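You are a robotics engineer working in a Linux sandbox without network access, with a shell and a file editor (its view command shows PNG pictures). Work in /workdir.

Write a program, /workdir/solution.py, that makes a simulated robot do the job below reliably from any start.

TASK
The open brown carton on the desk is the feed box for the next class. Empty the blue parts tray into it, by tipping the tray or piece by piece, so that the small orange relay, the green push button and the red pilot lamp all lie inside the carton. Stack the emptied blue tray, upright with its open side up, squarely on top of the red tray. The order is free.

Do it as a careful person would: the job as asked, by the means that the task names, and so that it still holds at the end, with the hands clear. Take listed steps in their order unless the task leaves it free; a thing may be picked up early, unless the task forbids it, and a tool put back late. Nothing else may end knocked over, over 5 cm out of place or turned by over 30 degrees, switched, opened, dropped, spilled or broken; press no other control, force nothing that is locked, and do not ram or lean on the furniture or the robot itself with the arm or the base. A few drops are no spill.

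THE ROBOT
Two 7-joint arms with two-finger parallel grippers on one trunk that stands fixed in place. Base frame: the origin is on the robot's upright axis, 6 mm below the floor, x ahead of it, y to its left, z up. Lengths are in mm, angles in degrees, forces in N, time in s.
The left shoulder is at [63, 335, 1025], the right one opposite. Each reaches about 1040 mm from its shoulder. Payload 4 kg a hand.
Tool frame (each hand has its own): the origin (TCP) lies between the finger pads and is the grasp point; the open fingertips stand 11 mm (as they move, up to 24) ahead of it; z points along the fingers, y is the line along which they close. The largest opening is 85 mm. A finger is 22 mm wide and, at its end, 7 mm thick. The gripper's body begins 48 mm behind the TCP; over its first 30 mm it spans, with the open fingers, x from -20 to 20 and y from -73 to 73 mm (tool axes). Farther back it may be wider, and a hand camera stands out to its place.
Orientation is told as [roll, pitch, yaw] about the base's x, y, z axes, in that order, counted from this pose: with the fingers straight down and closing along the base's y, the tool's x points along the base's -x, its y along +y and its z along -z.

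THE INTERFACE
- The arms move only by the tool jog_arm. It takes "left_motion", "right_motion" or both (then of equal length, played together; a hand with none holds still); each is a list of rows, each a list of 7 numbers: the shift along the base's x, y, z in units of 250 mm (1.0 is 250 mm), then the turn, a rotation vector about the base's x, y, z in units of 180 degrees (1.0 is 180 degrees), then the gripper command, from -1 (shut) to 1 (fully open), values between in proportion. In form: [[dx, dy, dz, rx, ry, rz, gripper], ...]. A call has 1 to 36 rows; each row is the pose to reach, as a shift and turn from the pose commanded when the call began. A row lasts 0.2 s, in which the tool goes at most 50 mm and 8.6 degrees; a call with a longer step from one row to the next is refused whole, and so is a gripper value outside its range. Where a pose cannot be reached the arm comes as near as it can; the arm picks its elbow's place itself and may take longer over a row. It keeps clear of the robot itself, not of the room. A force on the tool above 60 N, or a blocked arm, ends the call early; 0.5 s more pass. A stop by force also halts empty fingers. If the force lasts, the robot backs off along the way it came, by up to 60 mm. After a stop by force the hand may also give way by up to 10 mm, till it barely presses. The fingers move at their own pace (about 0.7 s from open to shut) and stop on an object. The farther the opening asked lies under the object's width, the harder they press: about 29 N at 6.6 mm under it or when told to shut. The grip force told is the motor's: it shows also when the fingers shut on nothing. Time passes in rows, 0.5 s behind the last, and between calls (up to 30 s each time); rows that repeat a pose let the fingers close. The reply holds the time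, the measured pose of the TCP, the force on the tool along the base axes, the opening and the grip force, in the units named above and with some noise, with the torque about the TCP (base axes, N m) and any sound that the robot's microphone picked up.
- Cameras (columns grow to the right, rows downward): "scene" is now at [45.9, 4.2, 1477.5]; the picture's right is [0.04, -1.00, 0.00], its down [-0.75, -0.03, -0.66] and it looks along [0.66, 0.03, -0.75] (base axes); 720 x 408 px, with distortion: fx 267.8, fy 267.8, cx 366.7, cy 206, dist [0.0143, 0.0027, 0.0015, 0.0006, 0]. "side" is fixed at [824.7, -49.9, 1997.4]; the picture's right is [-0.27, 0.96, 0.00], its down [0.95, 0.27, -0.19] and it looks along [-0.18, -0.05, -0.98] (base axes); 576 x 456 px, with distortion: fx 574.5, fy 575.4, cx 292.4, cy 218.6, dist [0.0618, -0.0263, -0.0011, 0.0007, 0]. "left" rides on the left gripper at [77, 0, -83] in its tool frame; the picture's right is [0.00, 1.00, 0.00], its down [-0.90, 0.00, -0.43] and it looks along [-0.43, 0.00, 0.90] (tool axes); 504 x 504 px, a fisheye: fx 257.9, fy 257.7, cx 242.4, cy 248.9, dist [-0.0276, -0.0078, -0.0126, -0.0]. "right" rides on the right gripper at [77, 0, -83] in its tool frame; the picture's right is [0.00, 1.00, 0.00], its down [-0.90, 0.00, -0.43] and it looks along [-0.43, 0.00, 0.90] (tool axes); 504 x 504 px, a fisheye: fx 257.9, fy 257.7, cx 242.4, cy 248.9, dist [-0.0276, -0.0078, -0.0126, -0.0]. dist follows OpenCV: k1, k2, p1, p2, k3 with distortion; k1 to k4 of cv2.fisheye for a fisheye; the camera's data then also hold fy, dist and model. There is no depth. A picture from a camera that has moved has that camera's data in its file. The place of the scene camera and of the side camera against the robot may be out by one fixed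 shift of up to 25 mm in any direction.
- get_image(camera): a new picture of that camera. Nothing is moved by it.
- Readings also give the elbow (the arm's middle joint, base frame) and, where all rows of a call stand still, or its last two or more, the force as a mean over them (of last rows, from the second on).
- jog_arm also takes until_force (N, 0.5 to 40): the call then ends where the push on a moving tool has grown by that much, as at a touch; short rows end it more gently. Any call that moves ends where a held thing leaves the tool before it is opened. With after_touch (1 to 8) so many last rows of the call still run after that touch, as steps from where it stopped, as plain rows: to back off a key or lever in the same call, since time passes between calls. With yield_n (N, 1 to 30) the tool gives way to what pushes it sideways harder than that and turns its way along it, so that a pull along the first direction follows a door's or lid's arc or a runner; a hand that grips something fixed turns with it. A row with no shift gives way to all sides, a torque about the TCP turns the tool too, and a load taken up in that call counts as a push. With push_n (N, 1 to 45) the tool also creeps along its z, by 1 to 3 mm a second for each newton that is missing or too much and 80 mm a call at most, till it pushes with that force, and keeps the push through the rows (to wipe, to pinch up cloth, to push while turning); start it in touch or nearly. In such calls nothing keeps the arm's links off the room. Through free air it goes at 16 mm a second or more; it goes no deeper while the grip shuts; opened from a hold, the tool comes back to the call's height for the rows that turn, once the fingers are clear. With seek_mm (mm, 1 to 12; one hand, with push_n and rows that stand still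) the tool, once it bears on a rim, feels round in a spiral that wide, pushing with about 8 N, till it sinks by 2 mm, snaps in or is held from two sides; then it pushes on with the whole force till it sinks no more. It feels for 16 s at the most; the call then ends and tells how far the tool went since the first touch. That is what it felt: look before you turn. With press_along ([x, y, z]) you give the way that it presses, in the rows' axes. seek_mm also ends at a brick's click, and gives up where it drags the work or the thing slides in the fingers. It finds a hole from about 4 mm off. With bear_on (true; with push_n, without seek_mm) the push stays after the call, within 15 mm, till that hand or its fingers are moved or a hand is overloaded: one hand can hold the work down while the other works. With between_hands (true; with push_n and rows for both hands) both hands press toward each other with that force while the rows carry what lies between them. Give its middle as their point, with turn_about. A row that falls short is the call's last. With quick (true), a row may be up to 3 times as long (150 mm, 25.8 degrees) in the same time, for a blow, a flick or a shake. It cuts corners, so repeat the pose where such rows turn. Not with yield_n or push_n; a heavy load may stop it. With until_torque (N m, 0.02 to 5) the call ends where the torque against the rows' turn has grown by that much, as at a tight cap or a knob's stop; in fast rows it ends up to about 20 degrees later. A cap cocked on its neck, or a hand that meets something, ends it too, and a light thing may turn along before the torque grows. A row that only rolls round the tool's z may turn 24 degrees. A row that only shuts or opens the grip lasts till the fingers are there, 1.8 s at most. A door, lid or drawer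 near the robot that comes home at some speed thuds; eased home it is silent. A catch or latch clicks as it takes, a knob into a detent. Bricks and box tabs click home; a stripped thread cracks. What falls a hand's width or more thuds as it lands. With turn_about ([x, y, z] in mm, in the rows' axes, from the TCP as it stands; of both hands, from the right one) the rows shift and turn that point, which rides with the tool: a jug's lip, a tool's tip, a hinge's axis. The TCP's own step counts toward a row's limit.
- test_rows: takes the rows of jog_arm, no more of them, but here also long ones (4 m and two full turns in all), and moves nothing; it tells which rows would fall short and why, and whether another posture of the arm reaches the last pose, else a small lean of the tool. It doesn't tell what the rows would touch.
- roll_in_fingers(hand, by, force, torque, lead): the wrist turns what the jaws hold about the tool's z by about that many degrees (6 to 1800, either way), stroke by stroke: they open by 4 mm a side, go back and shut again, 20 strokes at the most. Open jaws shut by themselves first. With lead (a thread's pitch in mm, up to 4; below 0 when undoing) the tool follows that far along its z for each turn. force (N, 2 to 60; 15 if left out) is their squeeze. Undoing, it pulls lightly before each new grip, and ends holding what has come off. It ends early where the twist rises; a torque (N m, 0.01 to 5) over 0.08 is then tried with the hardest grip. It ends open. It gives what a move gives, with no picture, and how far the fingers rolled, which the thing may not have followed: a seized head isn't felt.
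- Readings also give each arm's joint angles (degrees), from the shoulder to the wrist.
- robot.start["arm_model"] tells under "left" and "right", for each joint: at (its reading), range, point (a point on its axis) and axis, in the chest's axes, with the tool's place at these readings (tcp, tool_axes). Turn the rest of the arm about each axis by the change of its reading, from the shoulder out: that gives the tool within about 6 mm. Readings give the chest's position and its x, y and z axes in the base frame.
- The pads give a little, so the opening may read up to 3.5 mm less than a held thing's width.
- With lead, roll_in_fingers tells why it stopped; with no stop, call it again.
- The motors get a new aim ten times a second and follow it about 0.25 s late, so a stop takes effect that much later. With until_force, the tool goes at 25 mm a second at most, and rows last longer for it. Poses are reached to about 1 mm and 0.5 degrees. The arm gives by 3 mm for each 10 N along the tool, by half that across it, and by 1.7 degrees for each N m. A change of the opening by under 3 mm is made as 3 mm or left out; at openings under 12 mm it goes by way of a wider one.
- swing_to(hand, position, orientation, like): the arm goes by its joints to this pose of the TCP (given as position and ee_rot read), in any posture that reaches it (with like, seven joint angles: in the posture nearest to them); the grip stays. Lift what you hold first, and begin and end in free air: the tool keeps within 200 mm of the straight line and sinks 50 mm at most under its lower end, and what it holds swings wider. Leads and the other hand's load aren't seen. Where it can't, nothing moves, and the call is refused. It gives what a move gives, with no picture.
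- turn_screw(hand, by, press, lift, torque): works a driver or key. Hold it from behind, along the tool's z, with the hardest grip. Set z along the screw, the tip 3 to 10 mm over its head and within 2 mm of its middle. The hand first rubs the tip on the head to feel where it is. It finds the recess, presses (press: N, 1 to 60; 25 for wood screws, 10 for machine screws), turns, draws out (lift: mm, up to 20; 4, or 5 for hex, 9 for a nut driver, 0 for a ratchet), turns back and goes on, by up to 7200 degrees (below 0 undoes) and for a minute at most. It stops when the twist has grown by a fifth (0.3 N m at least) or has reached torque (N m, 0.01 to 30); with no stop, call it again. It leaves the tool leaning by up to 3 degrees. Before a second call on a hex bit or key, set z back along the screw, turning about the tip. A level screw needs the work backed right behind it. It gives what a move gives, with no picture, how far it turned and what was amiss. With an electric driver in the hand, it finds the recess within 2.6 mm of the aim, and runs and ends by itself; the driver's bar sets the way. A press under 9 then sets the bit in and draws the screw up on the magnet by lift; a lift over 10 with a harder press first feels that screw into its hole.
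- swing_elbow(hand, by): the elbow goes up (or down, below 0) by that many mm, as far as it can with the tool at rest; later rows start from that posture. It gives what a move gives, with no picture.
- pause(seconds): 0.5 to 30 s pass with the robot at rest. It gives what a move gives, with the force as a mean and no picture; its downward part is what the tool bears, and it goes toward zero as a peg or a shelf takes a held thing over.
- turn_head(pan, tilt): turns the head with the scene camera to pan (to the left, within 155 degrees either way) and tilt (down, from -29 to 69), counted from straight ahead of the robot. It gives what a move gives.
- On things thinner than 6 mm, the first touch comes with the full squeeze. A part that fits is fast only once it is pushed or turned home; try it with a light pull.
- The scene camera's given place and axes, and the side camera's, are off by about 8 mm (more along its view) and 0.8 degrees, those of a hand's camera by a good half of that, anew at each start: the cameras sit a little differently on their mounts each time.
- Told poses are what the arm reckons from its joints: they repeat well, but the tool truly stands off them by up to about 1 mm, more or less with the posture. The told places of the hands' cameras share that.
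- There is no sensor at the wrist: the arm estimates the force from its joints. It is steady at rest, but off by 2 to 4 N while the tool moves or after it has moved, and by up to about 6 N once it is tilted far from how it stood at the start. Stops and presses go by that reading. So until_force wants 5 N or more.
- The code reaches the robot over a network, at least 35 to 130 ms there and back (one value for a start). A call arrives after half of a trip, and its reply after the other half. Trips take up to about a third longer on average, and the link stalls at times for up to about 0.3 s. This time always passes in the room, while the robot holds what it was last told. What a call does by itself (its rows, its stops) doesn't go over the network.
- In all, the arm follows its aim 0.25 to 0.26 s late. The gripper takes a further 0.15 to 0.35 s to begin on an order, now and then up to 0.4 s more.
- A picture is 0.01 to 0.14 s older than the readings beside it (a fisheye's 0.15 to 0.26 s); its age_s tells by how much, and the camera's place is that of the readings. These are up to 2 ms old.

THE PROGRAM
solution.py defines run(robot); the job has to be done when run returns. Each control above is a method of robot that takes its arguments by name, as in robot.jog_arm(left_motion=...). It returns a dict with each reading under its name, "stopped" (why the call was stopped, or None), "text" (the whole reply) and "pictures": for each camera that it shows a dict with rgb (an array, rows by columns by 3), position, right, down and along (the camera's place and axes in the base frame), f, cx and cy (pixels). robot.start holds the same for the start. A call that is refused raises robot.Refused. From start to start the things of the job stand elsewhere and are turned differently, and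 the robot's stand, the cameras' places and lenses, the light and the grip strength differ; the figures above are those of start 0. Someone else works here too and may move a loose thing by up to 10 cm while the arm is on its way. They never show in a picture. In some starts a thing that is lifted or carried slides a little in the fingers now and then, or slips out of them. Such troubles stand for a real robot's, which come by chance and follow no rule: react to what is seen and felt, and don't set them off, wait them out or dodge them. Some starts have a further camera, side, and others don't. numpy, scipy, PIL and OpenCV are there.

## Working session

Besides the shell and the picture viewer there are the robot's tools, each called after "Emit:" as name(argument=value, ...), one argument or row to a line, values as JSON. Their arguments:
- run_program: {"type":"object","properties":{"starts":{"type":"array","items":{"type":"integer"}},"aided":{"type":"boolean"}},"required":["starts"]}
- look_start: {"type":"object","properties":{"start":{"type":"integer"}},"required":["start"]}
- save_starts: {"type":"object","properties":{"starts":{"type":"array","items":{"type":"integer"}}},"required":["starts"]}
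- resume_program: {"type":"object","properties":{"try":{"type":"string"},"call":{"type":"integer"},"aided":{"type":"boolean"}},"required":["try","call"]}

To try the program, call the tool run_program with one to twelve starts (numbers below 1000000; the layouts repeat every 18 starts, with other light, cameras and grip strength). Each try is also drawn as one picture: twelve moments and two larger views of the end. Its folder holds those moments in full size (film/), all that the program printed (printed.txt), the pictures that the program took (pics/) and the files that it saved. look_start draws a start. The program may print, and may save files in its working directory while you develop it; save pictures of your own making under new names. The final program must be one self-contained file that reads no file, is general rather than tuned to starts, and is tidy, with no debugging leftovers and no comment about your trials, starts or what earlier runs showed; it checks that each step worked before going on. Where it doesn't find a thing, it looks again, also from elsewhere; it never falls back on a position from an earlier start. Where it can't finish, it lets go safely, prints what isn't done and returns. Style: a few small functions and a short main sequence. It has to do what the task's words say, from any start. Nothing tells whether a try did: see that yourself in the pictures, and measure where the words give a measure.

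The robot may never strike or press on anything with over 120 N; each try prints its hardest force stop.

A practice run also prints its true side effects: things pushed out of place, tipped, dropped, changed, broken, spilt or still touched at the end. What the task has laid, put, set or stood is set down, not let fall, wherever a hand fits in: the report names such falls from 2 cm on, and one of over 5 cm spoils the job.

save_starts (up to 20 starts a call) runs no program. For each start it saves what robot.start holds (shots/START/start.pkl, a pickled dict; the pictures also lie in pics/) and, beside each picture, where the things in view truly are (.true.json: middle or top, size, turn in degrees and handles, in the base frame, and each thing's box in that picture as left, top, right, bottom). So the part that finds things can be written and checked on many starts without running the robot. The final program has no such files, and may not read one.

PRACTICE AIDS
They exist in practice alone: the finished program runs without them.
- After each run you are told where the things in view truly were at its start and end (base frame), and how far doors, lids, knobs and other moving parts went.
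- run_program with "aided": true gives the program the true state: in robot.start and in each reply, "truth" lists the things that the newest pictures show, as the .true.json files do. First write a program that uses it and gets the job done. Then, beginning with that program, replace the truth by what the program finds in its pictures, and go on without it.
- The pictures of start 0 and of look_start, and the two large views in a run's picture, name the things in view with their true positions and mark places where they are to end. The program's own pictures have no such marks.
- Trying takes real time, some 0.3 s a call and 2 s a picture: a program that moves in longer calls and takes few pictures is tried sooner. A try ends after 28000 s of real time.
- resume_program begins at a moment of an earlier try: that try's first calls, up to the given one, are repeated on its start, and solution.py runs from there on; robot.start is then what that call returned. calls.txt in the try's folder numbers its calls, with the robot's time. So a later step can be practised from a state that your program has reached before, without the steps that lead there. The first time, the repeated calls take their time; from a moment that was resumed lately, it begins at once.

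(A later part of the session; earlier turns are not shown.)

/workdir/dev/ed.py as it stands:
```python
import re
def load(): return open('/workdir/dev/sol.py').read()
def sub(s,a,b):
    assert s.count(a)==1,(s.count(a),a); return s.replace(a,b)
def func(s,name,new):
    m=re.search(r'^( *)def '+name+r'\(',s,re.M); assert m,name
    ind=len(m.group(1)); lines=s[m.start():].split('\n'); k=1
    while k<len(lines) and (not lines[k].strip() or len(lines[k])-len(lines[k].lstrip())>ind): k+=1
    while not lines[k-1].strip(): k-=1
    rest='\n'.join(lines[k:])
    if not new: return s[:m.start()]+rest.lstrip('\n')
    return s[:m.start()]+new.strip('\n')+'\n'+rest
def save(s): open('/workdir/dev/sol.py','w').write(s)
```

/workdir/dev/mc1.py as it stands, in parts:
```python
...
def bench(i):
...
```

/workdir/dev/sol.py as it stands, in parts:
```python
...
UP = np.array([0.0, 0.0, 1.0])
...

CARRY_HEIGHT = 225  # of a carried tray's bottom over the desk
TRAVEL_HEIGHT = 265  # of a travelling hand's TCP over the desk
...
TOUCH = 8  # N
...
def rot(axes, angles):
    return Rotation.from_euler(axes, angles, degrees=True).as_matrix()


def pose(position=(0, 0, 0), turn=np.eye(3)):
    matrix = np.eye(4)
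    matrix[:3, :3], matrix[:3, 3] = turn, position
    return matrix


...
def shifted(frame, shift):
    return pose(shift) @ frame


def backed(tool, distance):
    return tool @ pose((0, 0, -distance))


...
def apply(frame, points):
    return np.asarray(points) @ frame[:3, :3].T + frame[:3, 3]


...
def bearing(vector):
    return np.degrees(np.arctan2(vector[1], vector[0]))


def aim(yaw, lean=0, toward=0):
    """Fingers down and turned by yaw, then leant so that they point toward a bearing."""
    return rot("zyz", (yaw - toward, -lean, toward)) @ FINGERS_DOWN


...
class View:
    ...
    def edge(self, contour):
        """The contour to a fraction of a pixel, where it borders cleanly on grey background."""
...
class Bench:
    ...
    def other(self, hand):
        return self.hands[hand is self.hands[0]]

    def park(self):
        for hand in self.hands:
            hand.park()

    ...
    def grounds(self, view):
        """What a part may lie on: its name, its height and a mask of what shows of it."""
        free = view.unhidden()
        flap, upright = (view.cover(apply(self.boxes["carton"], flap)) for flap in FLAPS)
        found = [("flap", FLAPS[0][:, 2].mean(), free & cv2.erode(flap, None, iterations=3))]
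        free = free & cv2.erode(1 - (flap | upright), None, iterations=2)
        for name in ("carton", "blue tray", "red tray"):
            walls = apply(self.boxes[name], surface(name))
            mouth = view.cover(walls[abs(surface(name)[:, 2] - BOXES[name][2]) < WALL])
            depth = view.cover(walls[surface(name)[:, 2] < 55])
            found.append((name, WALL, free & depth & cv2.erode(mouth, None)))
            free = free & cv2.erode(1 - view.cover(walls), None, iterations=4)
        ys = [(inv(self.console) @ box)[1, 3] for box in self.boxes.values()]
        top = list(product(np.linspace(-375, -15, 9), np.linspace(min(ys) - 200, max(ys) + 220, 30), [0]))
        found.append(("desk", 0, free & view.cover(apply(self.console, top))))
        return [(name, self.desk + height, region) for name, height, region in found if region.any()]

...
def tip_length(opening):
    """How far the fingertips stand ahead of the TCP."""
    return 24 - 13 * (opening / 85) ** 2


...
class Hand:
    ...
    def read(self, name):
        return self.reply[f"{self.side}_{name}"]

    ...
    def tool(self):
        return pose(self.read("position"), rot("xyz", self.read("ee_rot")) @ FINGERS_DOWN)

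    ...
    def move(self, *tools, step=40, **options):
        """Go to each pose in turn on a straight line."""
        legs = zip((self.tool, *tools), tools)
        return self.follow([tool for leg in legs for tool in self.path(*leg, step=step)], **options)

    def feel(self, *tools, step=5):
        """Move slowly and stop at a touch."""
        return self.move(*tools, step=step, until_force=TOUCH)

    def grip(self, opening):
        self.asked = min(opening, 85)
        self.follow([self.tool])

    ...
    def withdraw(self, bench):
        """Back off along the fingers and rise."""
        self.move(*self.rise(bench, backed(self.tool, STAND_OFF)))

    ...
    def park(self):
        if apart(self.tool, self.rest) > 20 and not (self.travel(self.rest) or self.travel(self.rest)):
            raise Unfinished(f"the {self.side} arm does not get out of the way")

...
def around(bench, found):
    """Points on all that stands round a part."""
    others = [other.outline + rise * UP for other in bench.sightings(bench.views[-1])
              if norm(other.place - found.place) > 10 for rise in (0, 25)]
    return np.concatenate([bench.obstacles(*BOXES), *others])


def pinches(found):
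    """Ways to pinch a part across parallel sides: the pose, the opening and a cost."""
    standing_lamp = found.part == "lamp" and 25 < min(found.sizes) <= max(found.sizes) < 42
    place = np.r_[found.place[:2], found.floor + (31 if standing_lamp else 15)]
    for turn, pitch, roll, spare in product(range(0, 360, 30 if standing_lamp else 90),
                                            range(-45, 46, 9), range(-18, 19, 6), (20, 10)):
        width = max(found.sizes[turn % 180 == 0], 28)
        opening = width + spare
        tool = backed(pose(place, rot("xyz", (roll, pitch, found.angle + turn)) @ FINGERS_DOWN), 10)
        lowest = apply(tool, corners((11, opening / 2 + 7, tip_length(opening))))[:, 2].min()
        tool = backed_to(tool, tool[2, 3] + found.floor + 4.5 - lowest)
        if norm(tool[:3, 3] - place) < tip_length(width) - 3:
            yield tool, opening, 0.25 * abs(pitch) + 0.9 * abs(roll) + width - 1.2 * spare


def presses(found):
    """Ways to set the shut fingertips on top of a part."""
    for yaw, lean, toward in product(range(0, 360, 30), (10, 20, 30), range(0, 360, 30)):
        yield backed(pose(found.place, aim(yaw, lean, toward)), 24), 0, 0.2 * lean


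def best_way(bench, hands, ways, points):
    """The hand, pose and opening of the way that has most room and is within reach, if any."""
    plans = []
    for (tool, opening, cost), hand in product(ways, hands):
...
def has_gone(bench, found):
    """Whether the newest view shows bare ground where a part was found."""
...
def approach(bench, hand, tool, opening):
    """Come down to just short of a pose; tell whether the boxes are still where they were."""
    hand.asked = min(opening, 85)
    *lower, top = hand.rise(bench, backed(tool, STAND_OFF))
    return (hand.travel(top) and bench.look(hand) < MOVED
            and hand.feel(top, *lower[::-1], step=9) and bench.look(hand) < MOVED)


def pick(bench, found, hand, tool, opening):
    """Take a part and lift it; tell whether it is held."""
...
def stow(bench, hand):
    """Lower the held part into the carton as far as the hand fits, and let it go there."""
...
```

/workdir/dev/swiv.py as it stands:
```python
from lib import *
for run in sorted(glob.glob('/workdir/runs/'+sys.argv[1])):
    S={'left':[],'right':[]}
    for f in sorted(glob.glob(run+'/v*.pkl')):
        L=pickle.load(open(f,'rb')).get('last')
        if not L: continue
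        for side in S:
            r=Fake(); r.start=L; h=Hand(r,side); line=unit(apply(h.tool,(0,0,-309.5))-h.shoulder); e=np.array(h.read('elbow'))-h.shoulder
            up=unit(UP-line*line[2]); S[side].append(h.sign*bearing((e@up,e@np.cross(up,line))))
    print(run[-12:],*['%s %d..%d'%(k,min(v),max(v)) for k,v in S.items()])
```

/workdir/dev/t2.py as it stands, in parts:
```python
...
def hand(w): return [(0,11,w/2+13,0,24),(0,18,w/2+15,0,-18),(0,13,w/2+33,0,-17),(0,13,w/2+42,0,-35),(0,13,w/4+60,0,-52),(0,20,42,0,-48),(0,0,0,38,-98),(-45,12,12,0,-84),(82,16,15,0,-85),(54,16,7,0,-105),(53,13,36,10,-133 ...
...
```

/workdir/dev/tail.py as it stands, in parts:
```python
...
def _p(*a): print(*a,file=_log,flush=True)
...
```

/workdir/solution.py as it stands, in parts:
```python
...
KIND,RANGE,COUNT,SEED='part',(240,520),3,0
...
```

Emit:
run_program(
  starts=[17,19,20,24,28],
  aided=true,
)

```text
start 17: the program ran to its end; ended at 919 s after 500 calls; force stops 0; side effects: spare on the floor; picture: runs/015_start17/film.png
truly, at the start (base frame, mm): relay middle [765.0, 229.0, 823.0], turned 0.0 degrees; open carton middle [701.0, -86.0, 906.0], turned 105.0 degrees; spare button middle [764.0, 317.0, 834.0], turned 0.0 degrees; pilot lamp middle [763.0, 387.0, 836.0], turned 0.0 degrees; parts tray middle [764.0, 317.0, 844.0], turned 90.0 degrees; parts tray middle [791.0, -341.0, 844.0], turned 168.0 degrees
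truly, at the end (base frame, mm): relay middle [194.0, 628.0, 9.0], turned 7.0 degrees; open carton middle [701.0, -86.0, 906.0], turned 105.0 degrees; spare button middle [664.0, -102.0, 828.0], turned -144.0 degrees; pilot lamp middle [732.0, -165.0, 826.0], turned -114.0 degrees; parts tray middle [792.0, -341.0, 914.0], turned -11.0 degrees; parts tray middle [791.0, -341.0, 844.0], turned 168.0 degrees; second clamp meter jaw trigger middle [734.0, 572.0, 826.0], turned to -0.0 degrees (shut 0.0, open 28.0); clamp meter second range knob middle [786.0, 597.0, 853.0], turned to 0.0 degrees (shut 0.0, open 150.0); clamp meter middle [784.0, 597.0, 826.0], turned 90.0 degrees
truly, parts that move: second clamp meter jaw trigger turns from 0 (shut) to 28 (open) degrees: -0 at the start, -0 to -0 on the way, -0 at the end; clamp meter second range knob turns from 0 (shut) to 150 (open) degrees: 0 at the start, 0 to 0 on the way, 0 at the end; second power console voltage knob turns from 0 (shut) to 228 (open) degrees: -0 at the start, -0 to -0 on the way, -0 at the end; second logic module second input switch turns from -7 (shut) to 7 (open) degrees: -7 at the start, -7 to -7 on the way, -7 at the end; second logic module gate knob turns from 0 (shut) to 100 (open) degrees: -0 at the start, -0 to -0 on the way, -0 at the end; second logic module first input switch turns from -7 (shut) to 7 (open) degrees: -7 at the start, -7 to -7 on the way, -7 at the end; second power console start button slides from 0 (shut) to 3 (open) mm: -0 at the start, -0 to -0 on the way, -0 at the end; second signal generator power switch turns from -7 (shut) to 7 (open) degrees: -7 at the start, -7 to -7 on the way, -7 at the end
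Not done: the relay is not known to be in the carton

start 19: the program ran to its end; ended at 668 s after 347 calls; force stops 0; side effects: none; picture: runs/015_start19/film.png
truly, at the start (base frame, mm): relay middle [687.0, 116.0, 825.0], turned -6.0 degrees; open carton middle [689.0, -63.0, 909.0], turned -17.0 degrees; spare button middle [697.0, 204.0, 836.0], turned -6.0 degrees; pilot lamp middle [704.0, 273.0, 838.0], turned -6.0 degrees; parts tray middle [697.0, 204.0, 846.0], turned 84.0 degrees; parts tray middle [614.0, -449.0, 846.0], turned 91.0 degrees
truly, at the end (base frame, mm): relay middle [741.0, -63.0, 828.0], turned 103.0 degrees; open carton middle [689.0, -63.0, 909.0], turned -17.0 degrees; spare button middle [782.0, 70.0, 830.0], turned 98.0 degrees; pilot lamp middle [720.0, 27.0, 824.0], turned 96.0 degrees; parts tray middle [724.0, 175.0, 846.0], turned 87.0 degrees; parts tray middle [614.0, -449.0, 846.0], turned 91.0 degrees; second clamp meter jaw trigger middle [697.0, 461.0, 828.0], turned to -0.0 degrees (shut 0.0, open 28.0); clamp meter second range knob middle [751.0, 480.0, 855.0], turned to 0.0 degrees (shut 0.0, open 150.0); clamp meter middle [749.0, 480.0, 828.0], turned 84.0 degrees
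truly, parts that move: second clamp meter jaw trigger turns from 0 (shut) to 28 (open) degrees: -0 at the start, -0 to -0 on the way, -0 at the end; clamp meter second range knob turns from 0 (shut) to 150 (open) degrees: 0 at the start, 0 to 0 on the way, 0 at the end; second power console voltage knob turns from 0 (shut) to 228 (open) degrees: -0 at the start, -0 to -0 on the way, -0 at the end; second logic module gate knob turns from 0 (shut) to 100 (open) degrees: -0 at the start, -0 to -0 on the way, -0 at the end; second logic module second input switch turns from -7 (shut) to 7 (open) degrees: -7 at the start, -7 to -7 on the way, -7 at the end; second logic module first input switch turns from -7 (shut) to 7 (open) degrees: -7 at the start, -7 to -7 on the way, -7 at the end; second desk left drawer slides from 0 (shut) to 320 (open) mm: 0 at the start, 0 to 0 on the way, 0 at the end; second power console start button slides from 0 (shut) to 3 (open) mm: -0 at the start, -0 to -0 on the way, -0 at the end
Stopped: the button cannot be got out of the blue tray
Not done: the lamp is not known to be in the carton; the button is not known to be in the carton; the relay is not known to be in the carton; the blue tray is not stacked on the red one

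start 20: the program ran to its end; ended at 522 s after 310 calls; force stops 0; side effects: none; picture: runs/015_start20/film.png
truly, at the start (base frame, mm): relay middle [656.0, 266.0, 817.0], turned 5.0 degrees; open carton middle [695.0, 40.0, 900.0], turned -110.0 degrees; spare button middle [648.0, 354.0, 827.0], turned 5.0 degrees; pilot lamp middle [642.0, 423.0, 830.0], turned 5.0 degrees; parts tray middle [648.0, 354.0, 837.0], turned 95.0 degrees; parts tray middle [714.0, -318.0, 837.0], turned -22.0 degrees
truly, at the end (base frame, mm): relay middle [761.0, 51.0, 817.0], turned -110.0 degrees; open carton middle [696.0, 39.0, 900.0], turned -110.0 degrees; spare button middle [697.0, 72.0, 827.0], turned -117.0 degrees; pilot lamp middle [729.0, 69.0, 820.0], turned -30.0 degrees; parts tray middle [715.0, -317.0, 907.0], turned -22.0 degrees; parts tray middle [714.0, -318.0, 837.0], turned -22.0 degrees; second clamp meter jaw trigger middle [598.0, 606.0, 819.0], turned to -0.0 degrees (shut 0.0, open 28.0); clamp meter second range knob middle [647.0, 635.0, 847.0], turned to 0.0 degrees (shut 0.0, open 150.0); clamp meter middle [645.0, 634.0, 819.0], turned 95.0 degrees; second signal generator waveform knob middle [888.0, 585.0, 1222.0], turned to -0.0 degrees (shut 0.0, open 100.0); second power console emergency stop button middle [827.0, 601.0, 882.0], slid to 0.0 (shut 0.0, open 8.0); second signal generator power switch middle [901.0, 491.0, 1222.0], turned to -7.0 degrees (shut -7.0, open 7.0)
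truly, parts that move: second clamp meter jaw trigger turns from 0 (shut) to 28 (open) degrees: -0 at the start, -0 to -0 on the way, -0 at the end; clamp meter second range knob turns from 0 (shut) to 150 (open) degrees: 0 at the start, 0 to 0 on the way, 0 at the end; second signal generator waveform knob turns from 0 (shut) to 100 (open) degrees: -0 at the start, -0 to -0 on the way, -0 at the end; second power console emergency stop button slides from 0 (shut) to 8 (open) mm: 0 at the start, 0 to 0 on the way, 0 at the end; second signal generator power switch turns from -7 (shut) to 7 (open) degrees: -7 at the start, -7 to -7 on the way, -7 at the end; second power console voltage knob turns from 0 (shut) to 228 (open) degrees: -0 at the start, -0 to -0 on the way, -0 at the end; second power console start button slides from 0 (shut) to 3 (open) mm: -0 at the start, -0 to -0 on the way, -0 at the end; second logic module first input switch turns from -7 (shut) to 7 (open) degrees: -7 at the start, -7 to -7 on the way, -7 at the end
Done: the three parts are in the carton and the blue tray is stacked on the red one

start 24: the program ran to its end; ended at 458 s after 252 calls; force stops 0; side effects: none; picture: runs/015_start24/film.png
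truly, at the start (base frame, mm): relay middle [620.0, 240.0, 829.0], turned 6.0 degrees; open carton middle [620.0, -24.0, 912.0], turned 6.0 degrees; spare button middle [611.0, 327.0, 839.0], turned 6.0 degrees; pilot lamp middle [604.0, 397.0, 841.0], turned 6.0 degrees; parts tray middle [611.0, 327.0, 849.0], turned 96.0 degrees; parts tray middle [680.0, -325.0, 849.0], turned 129.0 degrees
truly, at the end (base frame, mm): relay middle [632.0, -84.0, 836.0], turned -102.0 degrees; open carton middle [621.0, -29.0, 912.0], turned 5.0 degrees; spare button middle [656.0, 14.0, 833.0], turned -179.0 degrees; pilot lamp middle [709.0, 7.0, 841.0], turned -34.0 degrees; parts tray middle [682.0, -327.0, 919.0], turned 128.0 degrees; parts tray middle [680.0, -325.0, 849.0], turned 129.0 degrees; clamp meter second range knob middle [606.0, 608.0, 858.0], turned to 0.0 degrees (shut 0.0, open 150.0); second clamp meter jaw trigger middle [558.0, 579.0, 831.0], turned to -0.0 degrees (shut 0.0, open 28.0); clamp meter middle [604.0, 608.0, 831.0], turned 96.0 degrees; second signal generator waveform knob middle [884.0, 629.0, 1234.0], turned to -0.0 degrees (shut 0.0, open 100.0); second power console emergency stop button middle [822.0, 645.0, 894.0], slid to 0.0 (shut 0.0, open 8.0); second signal generator power switch middle [898.0, 535.0, 1234.0], turned to -7.0 degrees (shut -7.0, open 7.0); second power console stop button middle [855.0, 583.0, 894.0], slid to -0.0 (shut 0.0, open 3.0); second power console start button middle [860.0, 526.0, 894.0], slid to -0.0 (shut 0.0, open 3.0)
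truly, parts that move: clamp meter second range knob turns from 0 (shut) to 150 (open) degrees: 0 at the start, 0 to 0 on the way, 0 at the end; second clamp meter jaw trigger turns from 0 (shut) to 28 (open) degrees: -0 at the start, -0 to -0 on the way, -0 at the end; second signal generator waveform knob turns from 0 (shut) to 100 (open) degrees: -0 at the start, -0 to -0 on the way, -0 at the end; second power console emergency stop button slides from 0 (shut) to 8 (open) mm: 0 at the start, 0 to 0 on the way, 0 at the end; second signal generator power switch turns from -7 (shut) to 7 (open) degrees: -7 at the start, -7 to -7 on the way, -7 at the end; second power console stop button slides from 0 (shut) to 3 (open) mm: -0 at the start, -0 to -0 on the way, -0 at the end; second power console start button slides from 0 (shut) to 3 (open) mm: -0 at the start, -0 to -0 on the way, -0 at the end; second power console voltage knob turns from 0 (shut) to 228 (open) degrees: -0 at the start, -0 to -0 on the way, -0 at the end
Done: the three parts are in the carton and the blue tray is stacked on the red one

start 28: the program ran to its end; ended at 486 s after 282 calls; force stops 0; side effects: none; picture: runs/015_start28/film.png
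truly, at the start (base frame, mm): relay middle [700.0, 94.0, 833.0], turned 5.0 degrees; open carton middle [646.0, -103.0, 916.0], turned 2.0 degrees; spare button middle [693.0, 182.0, 843.0], turned 5.0 degrees; pilot lamp middle [687.0, 251.0, 846.0], turned 5.0 degrees; parts tray middle [693.0, 182.0, 853.0], turned 95.0 degrees; parts tray middle [727.0, -352.0, 853.0], turned -178.0 degrees
truly, at the end (base frame, mm): relay middle [161.0, 76.0, 60.0], turned 161.0 degrees; open carton middle [646.0, -108.0, 916.0], turned 4.0 degrees; spare button middle [624.0, -107.0, 837.0], turned -162.0 degrees; pilot lamp middle [656.0, -155.0, 836.0], turned 66.0 degrees; parts tray middle [728.0, -354.0, 923.0], turned 2.0 degrees; parts tray middle [727.0, -352.0, 853.0], turned -178.0 degrees; clamp meter second range knob middle [693.0, 463.0, 863.0], turned to 0.0 degrees (shut 0.0, open 150.0); second clamp meter jaw trigger middle [644.0, 434.0, 835.0], turned to -0.0 degrees (shut 0.0, open 28.0); clamp meter middle [691.0, 463.0, 835.0], turned 95.0 degrees; second power console emergency stop button middle [857.0, 607.0, 898.0], slid to 0.0 (shut 0.0, open 8.0)
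truly, parts that move: clamp meter second range knob turns from 0 (shut) to 150 (open) degrees: 0 at the start, 0 to 0 on the way, 0 at the end; second clamp meter jaw trigger turns from 0 (shut) to 28 (open) degrees: -0 at the start, -0 to -0 on the way, -0 at the end; second power console emergency stop button slides from 0 (shut) to 8 (open) mm: 0 at the start, 0 to 0 on the way, 0 at the end; second power console voltage knob turns from 0 (shut) to 228 (open) degrees: -0 at the start, -0 to -0 on the way, -0 at the end; second logic module gate knob turns from 0 (shut) to 100 (open) degrees: -0 at the start, -0 to -0 on the way, -0 at the end; second resistance box hundreds knob turns from 0 (shut) to 270 (open) degrees: 270 at the start, 270 to 270 on the way, 270 at the end; second logic module second input switch turns from -7 (shut) to 7 (open) degrees: -7 at the start, -7 to -7 on the way, -7 at the end; second resistance box tens knob turns from 0 (shut) to 270 (open) degrees: 0 at the start, 0 to 0 on the way, 0 at the end
Not done: the relay is not known to be in the carton
```

```bash
cd /workdir/runs; cat > ../dev/sm2.sh <<'EOF'
#!/bin/bash
cd /workdir/runs
for r in "$@"; do echo == $r; awk '/^INJECT/{printf "%s at ",$0; getline; match($0,/\[[^]]*\]/); print substr($0,RSTART,RLENGTH); next} /^(find_part|drag|stow.*True|pick.*False)|STOP|NOTE/{print}' $r/log.txt | sed -E 's/STOP stopped in row [0-9]+ \([a-z]+ hand\): the force on the tool changed.*/TOUCH/; s/STOP stopped in row [0-9]+ \([a-z]+ hand\): the held.*/SLIP/; s/ q \[[^]]*\]//; s/^(drag|pick) S\([^)]*\)/\1/; s/find_part -> //; s/ [0-9]+s$//; s/\.[0-9]//g' | cut -c1-150 | tr '\n' ';' | tr -s ' '; echo; done
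EOF
chmod +x ../dev/sm2.sh; ../dev/sm2.sh 015_start17 015_start19 015_start20 015_start24 015_start28; grep -c ELBOW 015_*/log.txt; cd ../dev; python swiv.py '015*'
```

```text
== 015_start17
 #2 t8 L ELBOW [480, 560, 1129] o 85 NOTE left hand out of reach, approached as far as the arm can: row 1; #4 t15 R ELBOW [479, -560, 1129] o 85 NOTE right hand out of reach, approached as far as the arm can: row 1; #12 t32 L ELBOW [583, 168, 1102] o 85 NOTE left hand out of reach, approached as far as the arm can: row 1; #15 t37 L ELBOW [689, 228, 1101] o 85 NOTE left hand out of reach, approached as far as the arm can: row 1;S(lamp blue tray [764 389. ] [32. 32.] 4);INJECT 307 at [701, 268, 1072]; #42 t114 L move_part/stow [702, 268, 1071] o 43 NOTE heard: thud;S(button blue tray [764 318] [31. 30.] 88); #58 t143 L pick/withdraw [755, 319, 986] o 0 SLIP;pick left (763 318 836|0 9 178) 504 -> False;S(relay blue tray [765 231] [32. 38.] 1);S(lamp blue tray [725 235. ] [47. 31.] 84); #78 t171 L drag/feel [722, 240, 862] o 0 TOUCH;drag left (723 238 853|8 5 -179) 0 -> None;S(button blue tray [729 429] [47. 34.] 88); #94 t203 L drag/feel [730, 422, 868] o 0 TOUCH;drag left (729 424 853|0 -10 90) 0 -> None;S(relay blue tray [752 234] [39. 32.] 87); #110 t236 L drag/feel [749, 238, 860] o 0 TOUCH;drag left (750 238 853|0 10 120) 0 -> None;S(lamp blue tray [699 245] [47. 31.] 82); #126 t268 L drag/feel [702, 249, 861] o 0 TOUCH;drag left (701 248 853|8 -5 179) 0 -> None;S(button blue tray [732 381] [46. 34.] 87); #144 t301 L pick/withdraw [732, 367, 949] o 0 SLIP;pick left (732 378 840|-12 0 176) 664 -> False;S(relay blue tray [784 272] [36. 31.] 85);INJECT 437 at [682, 81, 1072]; #162 t334 L move_part/stow [682, 81, 1072] o 52 NOTE heard: thud, thud, thud, thud;S(lamp blue tray [713 246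] [48. 30.] 87); #179 t364 L drag/feel [714, 252, 862] o 0 TOUCH;drag left (713 250 853|5 8 120) 0 -> None;S(button blue tray [734 371] [47. 33.] 86);drag left (730 369 853|-5 -8 60) 0 -> None;S(lamp blue tray [719 252. ] [31. 47.] 36);INJECT 385 at [656, 111, 1072]; #213 t438 L move_part/stow [656, 111, 1072] o 45 NOTE heard: thud;S(button blue tray [698 411] [47. 35.] 83); #230 t467 L drag/feel [702, 405, 868] o 0 TOUCH;drag left (700 407 853|-8 -5 -179) 0 -> None;S(button blue tray [734 376] [46. 33.] 82); #248 t501 L pick/withdraw [733, 363, 993] o 7 SLIP;pick left (734 374 840|-12 0 172) 665 -> False;S(button blue tray [695 355] [46. 38.] 80);stow left -> True;S(lamp desk [808 166] [46. 35.] 5);stow left -> True;None;None; #368 t699 L ELBOW [666, 312, 1073] o 25 NOTE left hand out of reach, approached as far as the arm can: row 1; #378 t716 L stack_tray/carry_tray [663, 330, 975] o 0 SLIP; #394 t748 L stack_tray/carry_tray [661, 332, 1091] o 0 SLIP;None;
== 015_start19
 #2 t7 L ELBOW [479, 560, 1129] o 85 NOTE left hand out of reach, approached as far as the arm can: row 1;S(lamp blue tray [704 273] [33. 32.] 85);INJECT 461 at [682, 25, 1074]; #39 t105 L move_part/stow [682, 25, 1074] o 44 NOTE heard: thud;S(button blue tray [697 204] [33. 28.] 79);INJECT 258 at [682, 186, 1074]; #57 t137 L move_part/stow [682, 186, 1074] o 45 NOTE heard: thud;S(relay blue tray [688 114] [38. 32.] 85);INJECT 476 at [710, -54, 1003]; #81 t179 L stow/feel [710, -54, 1003] o 43 NOTE heard: thud;S(button blue tray [754 100] [43. 34.] 88); #101 t208 L drag/feel [747, 115, 866] o 0 TOUCH;drag left (748 111 852|26 14 -176) 0 -> None;S(button blue tray [756 98] [41. 34.] 85); #120 t239 L drag/feel [749, 112, 866] o 0 TOUCH;drag left (750 108 852|26 14 -176) 0 -> None;S(button blue tray [758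 96] [46. 34.] 72); #136 t268 L drag/feel [750, 112, 869] o 0 TOUCH;drag left (752 106 852|26 14 -176) 0 -> None;S(button blue tray [762 90] [46. 37.] 71); #152 t297 L drag/feel [754, 107, 869] o 0 TOUCH;drag left (756 100 852|26 14 -176) 0 -> None;S(button blue tray [764 90] [47. 34.] 84); #168 t326 L drag/feel [757, 105, 867] o 0 TOUCH;drag left (758 100 852|26 14 -176) 0 -> None;S(button blue tray [765 88] [49. 34.] 71); #184 t355 L drag/feel [757, 104, 869] o 0 TOUCH;drag left (759 98 852|26 14 -176) 0 -> None;S(button blue tray [768. 86] [49. 37.] 83); #200 t384 L drag/feel [759, 102, 868] o 0 TOUCH;drag left (762 97 852|26 14 -176) 0 -> None;S(button blue tray [765 86] [48. 34.] 90); #216 t415 L drag/feel [752, 94, 867] o 0 TOUCH;drag left (755 92 852|26 -14 -93) 0 -> None;S(button blue tray [767 88] [41. 49.] 27); #227 t434 L ELBOW [747, 122, 1074] o 0 NOTE left hand out of reach, approached as far as the arm can: row 1; #233 t447 L drag/feel [759, 102, 865] o 0 TOUCH;drag left (761 98 852|26 14 -176) 0 -> None;S(button blue tray [777 83] [46. 34.] 86); #249 t476 L drag/feel [768, 101, 867] o 0 TOUCH;drag left (771 94 852|26 14 -176) 0 -> None;S(button blue tray [776. 82.] [46. 34.] 89); #265 t505 L drag/feel [768, 98, 866] o 0 TOUCH;drag left (770 92 852|26 14 -176) 0 -> None;S(button blue tray [781 79] [47. 35.] 84); #281 t534 L drag/feel [774, 95, 867] o 0 TOUCH;drag left (775 90 852|26 14 -176) 0 -> None;S(button blue tray [782 77] [46. 36.] 87); #297 t564 L drag/feel [776, 92, 867] o 0 TOUCH;drag left (776 88 852|26 14 -176) 0 -> None;S(button blue tray [784 75] [36. 46.] 1); #313 t593 L drag/feel [774, 93, 865] o 0 TOUCH;drag left (778 86 852|26 14 -176) 0 -> None; #318 t604 L ELBOW [681, 190, 1074] o 84 NOTE left hand out of reach, approached as far as the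 arm can: row 1;S(button blue tray [783 76] [51. 35.] 85); #325 t611 L ELBOW [764, 110, 1075] o 0 NOTE left hand out of reach, approached as far as the arm can: row 1; #331 t624 L drag/feel [777, 91, 868] o 0 TOUCH;drag left (777 86 852|26 14 -176) 0 -> None;S(button blue tray [784 72] [47. 37.] 86);
== 015_start20
 #2 t8 L ELBOW [480, 559, 1129] o 85 NOTE left hand out of reach, approached as far as the arm can: row 1; #4 t16 R ELBOW [480, -560, 1130] o 85 NOTE right hand out of reach, approached as far as the arm can: row 1; #10 t24 L ELBOW [529, 381, 1077] o 85 NOTE left hand out of reach, approached as far as the arm can: row 1; #13 t32 L ELBOW [473, 229, 1076] o 85 NOTE left hand out of reach, approached as far as the arm can: row 1;S(lamp blue tray [642 424. ] [33. 32.] 9); #33 t88 L ELBOW [642, 424, 1065] o 53 NOTE left hand out of reach, approached as far as the arm can: row 1;INJECT 356 at [666, 272, 1066]; #43 t110 L move_part/stow [666, 272, 1066] o 44 NOTE heard: thud;S(button blue tray [649 354] [27. 31.] 3);INJECT 373 at [675, 199, 1066]; #61 t144 L move_part/stow [675, 199, 1066] o 45 NOTE heard: thud;S(relay blue tray [656 266] [31. 38.] 4); #73 t160 L ELBOW [650, 266, 1065] o 52 NOTE left hand out of reach, approached as far as the arm can: row 1;INJECT 514 at [719, 63, 987]; #89 t191 L stow/feel [719, 63, 987] o 42 NOTE heard: thud;S(lamp blue tray [720 284] [33. 47.] 41); #106 t216 L drag/feel [716, 284, 857] o 0 TOUCH;drag left (716 284 846|0 10 180) 0 -> None;S(button desk [850 177] [31. 33.] 52);stow left -> True;S(lamp blue tray [696 292] [31. 46.] 41); #146 t279 L ELBOW [663, 330, 1066] o 50 NOTE left hand out of reach, approached as far as the arm can: row 1;stow left -> True; #179 t336 L ELBOW [606, 352, 1065] o 85 NOTE left hand out of reach, approached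 as far as the arm can: row 1;None;None; #235 t406 L ELBOW [563, 332, 1066] o 26 NOTE left hand out of reach, approached as far as the arm can: row 1; #245 t422 L stack_tray/carry_tray [559, 349, 968] o 0 SLIP; #252 t437 L ELBOW [562, 331, 1066] o 26 NOTE left hand out of reach, approached as far as the arm can: row 1;find_part [] -> None;
== 015_start24
 #2 t8 L ELBOW [479, 560, 1130] o 85 NOTE left hand out of reach, approached as far as the arm can: row 1; #4 t15 R ELBOW [480, -560, 1130] o 85 NOTE right hand out of reach, approached as far as the arm can: row 1; #12 t31 L ELBOW [429, 194, 1078] o 85 NOTE left hand out of reach, approached as far as the arm can: row 1;S(lamp blue tray [603 397] [33. 33.] 8);INJECT 489 at [612, 125, 1077]; #41 t114 L move_part/stow [612, 125, 1077] o 44 NOTE heard: thud;S(button blue tray [611 328] [31. 29.] 90); #57 t143 L pick/withdraw [610, 328, 1076] o 0 SLIP;pick left (611 328 841|0 0 89) 487 -> False;S(relay blue tray [620 237] [32. 39.] 5);INJECT 443 at [617, 29, 1076]; #75 t180 L move_part/stow [618, 29, 1076] o 43 NOTE heard: thud;S(button blue tray [615 329] [31. 29.] 90);INJECT 281 at [615, 275, 1076]; #93 t214 L move_part/stow [615, 275, 1076] o 46 NOTE heard: thud;S(button blue tray [558 300. ] [46. 35.] 69);stow left -> True;None;S(lamp desk [659 74] [46. 22.] 5);stow left -> True; #189 t363 L ELBOW [738, 495, 1077] o 85 NOTE left hand out of reach, approached as far as the arm can: row 1;None; #242 t443 R set_on_red/feel [768, -421, 943] o 4 TOUCH; #251 t458 R ELBOW [480, -560, 1130] o 26 NOTE right hand out of reach, approached as far as the arm can: row 1;find_part [] -> None;
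== 015_start28
 #2 t8 L ELBOW [480, 560, 1129] o 85 NOTE left hand out of reach, approached as far as the arm can: row 1; #4 t15 R ELBOW [480, -560, 1129] o 85 NOTE right hand out of reach, approached as far as the arm can: row 1;S(lamp blue tray [684 249] [33. 32.] 83);INJECT 302 at [665, 167, 1081]; #40 t110 L move_part/stow [665, 167, 1081] o 44 NOTE heard: thud;S(button blue tray [698 179] [29. 32.] 22);INJECT 339 at [660, 111, 1080]; #58 t143 L move_part/stow [660, 111, 1080] o 46 NOTE heard: thud;S(relay blue tray [706 87] [38. 32.] 88);INJECT 317 at [655, 24, 1081]; #79 t179 L move_part/stow [655, 24, 1081] o 44 NOTE heard: thud, thud, thud;S(lamp blue tray [662 278. ] [32. 47.] 86); #108 t230 L stow/grip [616, -104, 937] o 61 NOTE heard: thud;stow left -> True;S(button blue tray [627 161] [37. 47.] 2); #134 t276 L stow/grip [614, -104, 936] o 54 NOTE heard: thud;stow left -> True;None;None; #212 t384 L ELBOW [500, 26, 1081] o 84 NOTE left hand out of reach, approached as far as the arm can: row 1; #229 t401 R set_on_red/feel [732, -264, 946] o 4 TOUCH;None;
015_start17/log.txt:5
015_start19/log.txt:4
015_start20/log.txt:10
015_start24/log.txt:5
015_start28/log.txt:3
/015_start17 left -19..25 right -8..8
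/015_start19 left -17..23 right -9..0
/015_start20 left -18..17 right -5..9
/015_start24 left -32..11 right -8..50
/015_start28 left -9..18 right -14..19
```

```bash
cd /workdir/dev; grep -B1 ELBOW ../runs/015_start20/log.txt | grep -v '^--' | head -12 | sed -E 's/ NOTE.*//' | cut -c1-120; cat > e8.py <<'EOF'
from ed import *
s=load()
s=func(s,'presses','''
def presses(found):
    """Ways to set the shut fingertips on top of a part."""
    top = np.r_[found.place[:2], found.floor + (20 if found.part == "relay" else 27)]
    for yaw, lean, toward in product(range(0, 360, 30), (2, 8, 15, 22, 30), range(0, 360, 30)):
        turn = aim(yaw, lean, toward)
        contact = np.r_[(-60 * turn[2, :2]).clip((-9, -5), (9, 5)), tip_length(0)]
        yield pose(top - turn @ contact, turn), 0, 0.6 * lean
''')
s=func(s,'drag','''
def way_to_room(bench, found):
    """Shifts that lead a part step by step away from walls, other parts and the desk's edge."""
    points = around(bench, found)
    points = points[abs(points[:, 2] - found.place[2]) < 30]

    def room(shift):
        place = found.place + shift
        return min(norm((points - place)[:, :2], axis=1).min(),
                   DESK_DEPTH + apply(inv(bench.console), place)[0])

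    shifts = [np.zeros(3)]
    while len(shifts) < 12 and room(shifts[-1]) < 78:
        shifts.append(max((shifts[-1] + 10 * rot("z", way)[:, 0] for way in range(0, 360, 15)), key=room))
    return shifts


def drag(bench, found, hand, tool, opening):
    """With the fingertips on top of it, draw a part to where there is room to pinch it."""
    shifts = way_to_room(bench, found)
    bench.other(hand).park()
    if (approach(bench, hand, tool, opening) and not has_gone(bench, found)
            and hand.feel(shifted(tool, 30 * UP)) and not hand.feel(shifted(tool, -6 * UP), step=2)):
        hand.move(*[shifted(hand.tool, shift) for shift in shifts], step=5.1,
                  push_n=6, press_along=[0, 0, -1])
    hand.withdraw(bench)
''')
s=sub(s,'np.linspace(-375, -15, 9)','np.linspace(-DESK_DEPTH, -15, 9)')
s=sub(s,'CARRY_HEIGHT = 225','DESK_DEPTH = 375  # free for use, in front of the instrument panel\nCARRY_HEIGHT = 225')
s=sub(s,'if norm(tool[:3, 3] - place) < tip_length(width) - 3:','if norm(tool[:3, 3] - place) < tip_length(width) - 3 and (width < 42 or abs(roll) < 10):')
save(s)
EOF
python e8.py; cat > inject2.py <<'EOF'


# ================= development: drop the part into the tray's corners, to test the recoveries =================
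_stow=stow; _J={'n':0,'rng':None}; _mp=move_part
def move_part(b,found,t): _J['part']=found.part; return _mp(b,found,t)
def stow(b,hand):
    r=_J['rng']=_J['rng'] or np.random.default_rng(int(abs(sum(hand.robot.start['left_position']))*10)+SEED)
    if _J['part'] not in WHICH or _J['n']>=COUNT: return _stow(b,hand)
    _J['n']+=1; p=np.array([r.choice((-1,1))*r.uniform(70,100),r.choice((-1,1))*r.uniform(40,58),0])
    p=apply(b.boxes['blue tray'],p)+95*UP; line=p-hand.shoulder
    t=backed(pose(p,aim(bearing(line)+180+r.uniform(-60,60),r.uniform(25,50),bearing(line))),10)
    hand.move(shifted(t,30*UP),t); _p('INJECT',_J['n']); hand.grip(hand.read('opening')+15); hand.withdraw(b); return False
TRIES=60
def stack_tray(b): pass
EOF
sed -i "s/|STOP|NOTE\/{print}/|STOP|NOTE [lr]\/\&\&!\/ELBOW\/{print}/" sm2.sh; (cat sol.py tail.py; echo "WHICH,COUNT,SEED=('button',),7,0"; cat inject2.py) > ../solution.py
```

```text
   #1 t6 L park/park [480.4, 560.1, 1130.2] o 85.1 q [-66, 24, -55, 71, 17, 85, 15]
   #2 t8 L ELBOW [480.3, 559.6, 1129.9] o 85.1 q [-50, 18, -26, 72, 4, 83, 26]
   #3 t14 R park/park [480.1, -559.6, 1129.7] o 85.1 q [-5, 18, 41, 74, -19, 85, 44]
   #4 t16 R ELBOW [480.1, -560.0, 1130.4] o 85.1 q [-20, 16, 18, 73, -11, 84, 37]
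   #9 t22 L survey/gaze [529.9, 381.5, 1076.9] o 85.1 q [-35, 24, -45, 77, 17, 80, 85]
   #10 t24 L ELBOW [529.7, 381.4, 1077.0] o 85.1 q [-30, 22, -36, 78, 13, 79, 89]
   #12 t31 L survey/gaze [472.6, 229.9, 1076.7] o 85.1 q [-33, -13, -45, 125, 0, 20, -102]
   #13 t32 L ELBOW [473.3, 229.7, 1076.5] o 85.1 q [-5, -9, -24, 126, 25, 21, -127]
   #32 t87 L pick/approach [642.9, 424.4, 1065.0] o 53.1 q [-17, 43, -21, 42, 14, 97, 113]
   #33 t88 L ELBOW [642.6, 424.1, 1065.1] o 53.1 q [-12, 42, -6, 42, 4, 96, 118]
   #72 t159 L pick/approach [649.9, 265.9, 1066.0] o 52.1 q [22, 38, 34, 54, -20, 87, -88]
   #73 t160 L ELBOW [650.1, 266.8, 1065.7] o 52.1 q [17, 36, 23, 53, -13, 86, -92]
```

Emit:
run_program(
  starts=[19,21,35],
  aided=true,
)

```text
start 19: the program ran to its end; ended at 496 s after 281 calls; force stops 0; side effects: none; picture: runs/016_start19/film.png
truly, at the start (base frame, mm): relay middle [687.0, 116.0, 825.0], turned -6.0 degrees; open carton middle [689.0, -63.0, 909.0], turned -17.0 degrees; spare button middle [697.0, 204.0, 836.0], turned -6.0 degrees; pilot lamp middle [704.0, 273.0, 838.0], turned -6.0 degrees; parts tray middle [697.0, 204.0, 846.0], turned 84.0 degrees; parts tray middle [614.0, -449.0, 846.0], turned 91.0 degrees
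truly, at the end (base frame, mm): relay middle [767.0, -26.0, 825.0], turned -18.0 degrees; open carton middle [689.0, -62.0, 909.0], turned -17.0 degrees; spare button middle [753.0, 173.0, 836.0], turned 116.0 degrees; pilot lamp middle [748.0, -140.0, 828.0], turned 82.0 degrees; parts tray middle [697.0, 196.0, 846.0], turned 85.0 degrees; parts tray middle [614.0, -449.0, 846.0], turned 91.0 degrees; second clamp meter jaw trigger middle [697.0, 461.0, 828.0], turned to -0.0 degrees (shut 0.0, open 28.0); second power console voltage knob middle [960.0, 155.0, 926.0], turned to -0.0 degrees (shut 0.0, open 228.0); clamp meter second range knob middle [751.0, 480.0, 855.0], turned to 0.0 degrees (shut 0.0, open 150.0); second desk left drawer middle [757.0, 217.0, 691.0], slid to 0.0 (shut 0.0, open 320.0); clamp meter middle [749.0, 480.0, 828.0], turned 84.0 degrees; second logic module gate knob middle [997.0, 143.0, 1231.0], turned to -0.0 degrees (shut 0.0, open 100.0)
truly, parts that move: second clamp meter jaw trigger turns from 0 (shut) to 28 (open) degrees: -0 at the start, -0 to -0 on the way, -0 at the end; clamp meter second range knob turns from 0 (shut) to 150 (open) degrees: 0 at the start, 0 to 0 on the way, 0 at the end; second power console voltage knob turns from 0 (shut) to 228 (open) degrees: -0 at the start, -0 to -0 on the way, -0 at the end; second logic module gate knob turns from 0 (shut) to 100 (open) degrees: -0 at the start, -0 to -0 on the way, -0 at the end; second logic module second input switch turns from -7 (shut) to 7 (open) degrees: -7 at the start, -7 to -7 on the way, -7 at the end; second logic module first input switch turns from -7 (shut) to 7 (open) degrees: -7 at the start, -7 to -7 on the way, -7 at the end; second desk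 left drawer slides from 0 (shut) to 320 (open) mm: 0 at the start, 0 to 0 on the way, 0 at the end; second power console start button slides from 0 (shut) to 3 (open) mm: -0 at the start, -0 to -0 on the way, -0 at the end
Stopped: the left arm does not get out of the way
Not done: the button is not known to be in the carton; the blue tray is not stacked on the red one

start 21: the program ran to its end; ended at 342 s after 219 calls; force stops 0; side effects: none; picture: runs/016_start21/film.png
truly, at the start (base frame, mm): relay middle [764.0, -55.0, 829.0], turned -7.0 degrees; open carton middle [761.0, -250.0, 912.0], turned -24.0 degrees; spare button middle [774.0, 32.0, 839.0], turned -7.0 degrees; pilot lamp middle [783.0, 102.0, 841.0], turned -7.0 degrees; parts tray middle [774.0, 32.0, 849.0], turned 83.0 degrees; parts tray middle [676.0, -548.0, 849.0], turned -31.0 degrees
truly, at the end (base frame, mm): relay middle [759.0, -55.0, 829.0], turned -8.0 degrees; open carton middle [761.0, -250.0, 912.0], turned -24.0 degrees; spare button middle [792.0, -80.0, 833.0], turned 107.0 degrees; pilot lamp middle [843.0, -251.0, 841.0], turned 108.0 degrees; parts tray middle [775.0, 30.0, 849.0], turned 83.0 degrees; parts tray middle [676.0, -548.0, 849.0], turned -31.0 degrees
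truly, parts that move: second clamp meter jaw trigger turns from 0 (shut) to 28 (open) degrees: -0 at the start, -0 to -0 on the way, -0 at the end; clamp meter second range knob turns from 0 (shut) to 150 (open) degrees: 0 at the start, 0 to 0 on the way, 0 at the end; second power console voltage knob turns from 0 (shut) to 228 (open) degrees: -0 at the start, -0 to -0 on the way, -0 at the end; second logic module gate knob turns from 0 (shut) to 100 (open) degrees: -0 at the start, -0 to -0 on the way, -0 at the end; second logic module second input switch turns from -7 (shut) to 7 (open) degrees: -7 at the start, -7 to -7 on the way, -7 at the end; second logic module first input switch turns from -7 (shut) to 7 (open) degrees: -7 at the start, -7 to -7 on the way, -7 at the end; second resistance box hundreds knob turns from 0 (shut) to 270 (open) degrees: 270 at the start, 270 to 270 on the way, 270 at the end; second desk left drawer slides from 0 (shut) to 320 (open) mm: 0 at the start, 0 to 0 on the way, 0 at the end
Not done: the button is not known to be in the carton; the relay is not known to be in the carton; the blue tray is not stacked on the red one

start 35: the program ran to its end; ended at 1092 s after 560 calls; force stops 0; side effects: none; picture: runs/016_start35/film.png
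truly, at the start (base frame, mm): relay middle [765.0, 229.0, 819.0], turned 0.0 degrees; open carton middle [701.0, -86.0, 902.0], turned 105.0 degrees; spare button middle [764.0, 317.0, 829.0], turned 0.0 degrees; pilot lamp middle [763.0, 387.0, 832.0], turned 0.0 degrees; parts tray middle [764.0, 317.0, 839.0], turned 90.0 degrees; parts tray middle [791.0, -341.0, 839.0], turned 168.0 degrees
truly, at the end (base frame, mm): relay middle [684.0, -62.0, 819.0], turned -121.0 degrees; open carton middle [701.0, -86.0, 902.0], turned 105.0 degrees; spare button middle [695.0, -140.0, 826.0], turned -143.0 degrees; pilot lamp middle [679.0, -172.0, 822.0], turned 35.0 degrees; parts tray middle [765.0, 315.0, 839.0], turned 92.0 degrees; parts tray middle [791.0, -341.0, 839.0], turned 168.0 degrees; second clamp meter jaw trigger middle [734.0, 572.0, 821.0], turned to -0.0 degrees (shut 0.0, open 28.0); clamp meter second range knob middle [786.0, 597.0, 849.0], turned to 0.0 degrees (shut 0.0, open 150.0)
truly, parts that move: second clamp meter jaw trigger turns from 0 (shut) to 28 (open) degrees: -0 at the start, -0 to -0 on the way, -0 at the end; clamp meter second range knob turns from 0 (shut) to 150 (open) degrees: 0 at the start, 0 to 0 on the way, 0 at the end; second power console voltage knob turns from 0 (shut) to 228 (open) degrees: -0 at the start, -0 to -0 on the way, -0 at the end; second logic module second input switch turns from -7 (shut) to 7 (open) degrees: -7 at the start, -7 to -7 on the way, -7 at the end; second logic module gate knob turns from 0 (shut) to 100 (open) degrees: -0 at the start, -0 to -0 on the way, -0 at the end; second logic module first input switch turns from -7 (shut) to 7 (open) degrees: -7 at the start, -7 to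 -7 on the way, -7 at the end; second power console start button slides from 0 (shut) to 3 (open) mm: -0 at the start, -0 to -0 on the way, -0 at the end; second signal generator power switch turns from -7 (shut) to 7 (open) degrees: -7 at the start, -7 to -7 on the way, -7 at the end
Not done: the blue tray is not stacked on the red one
```

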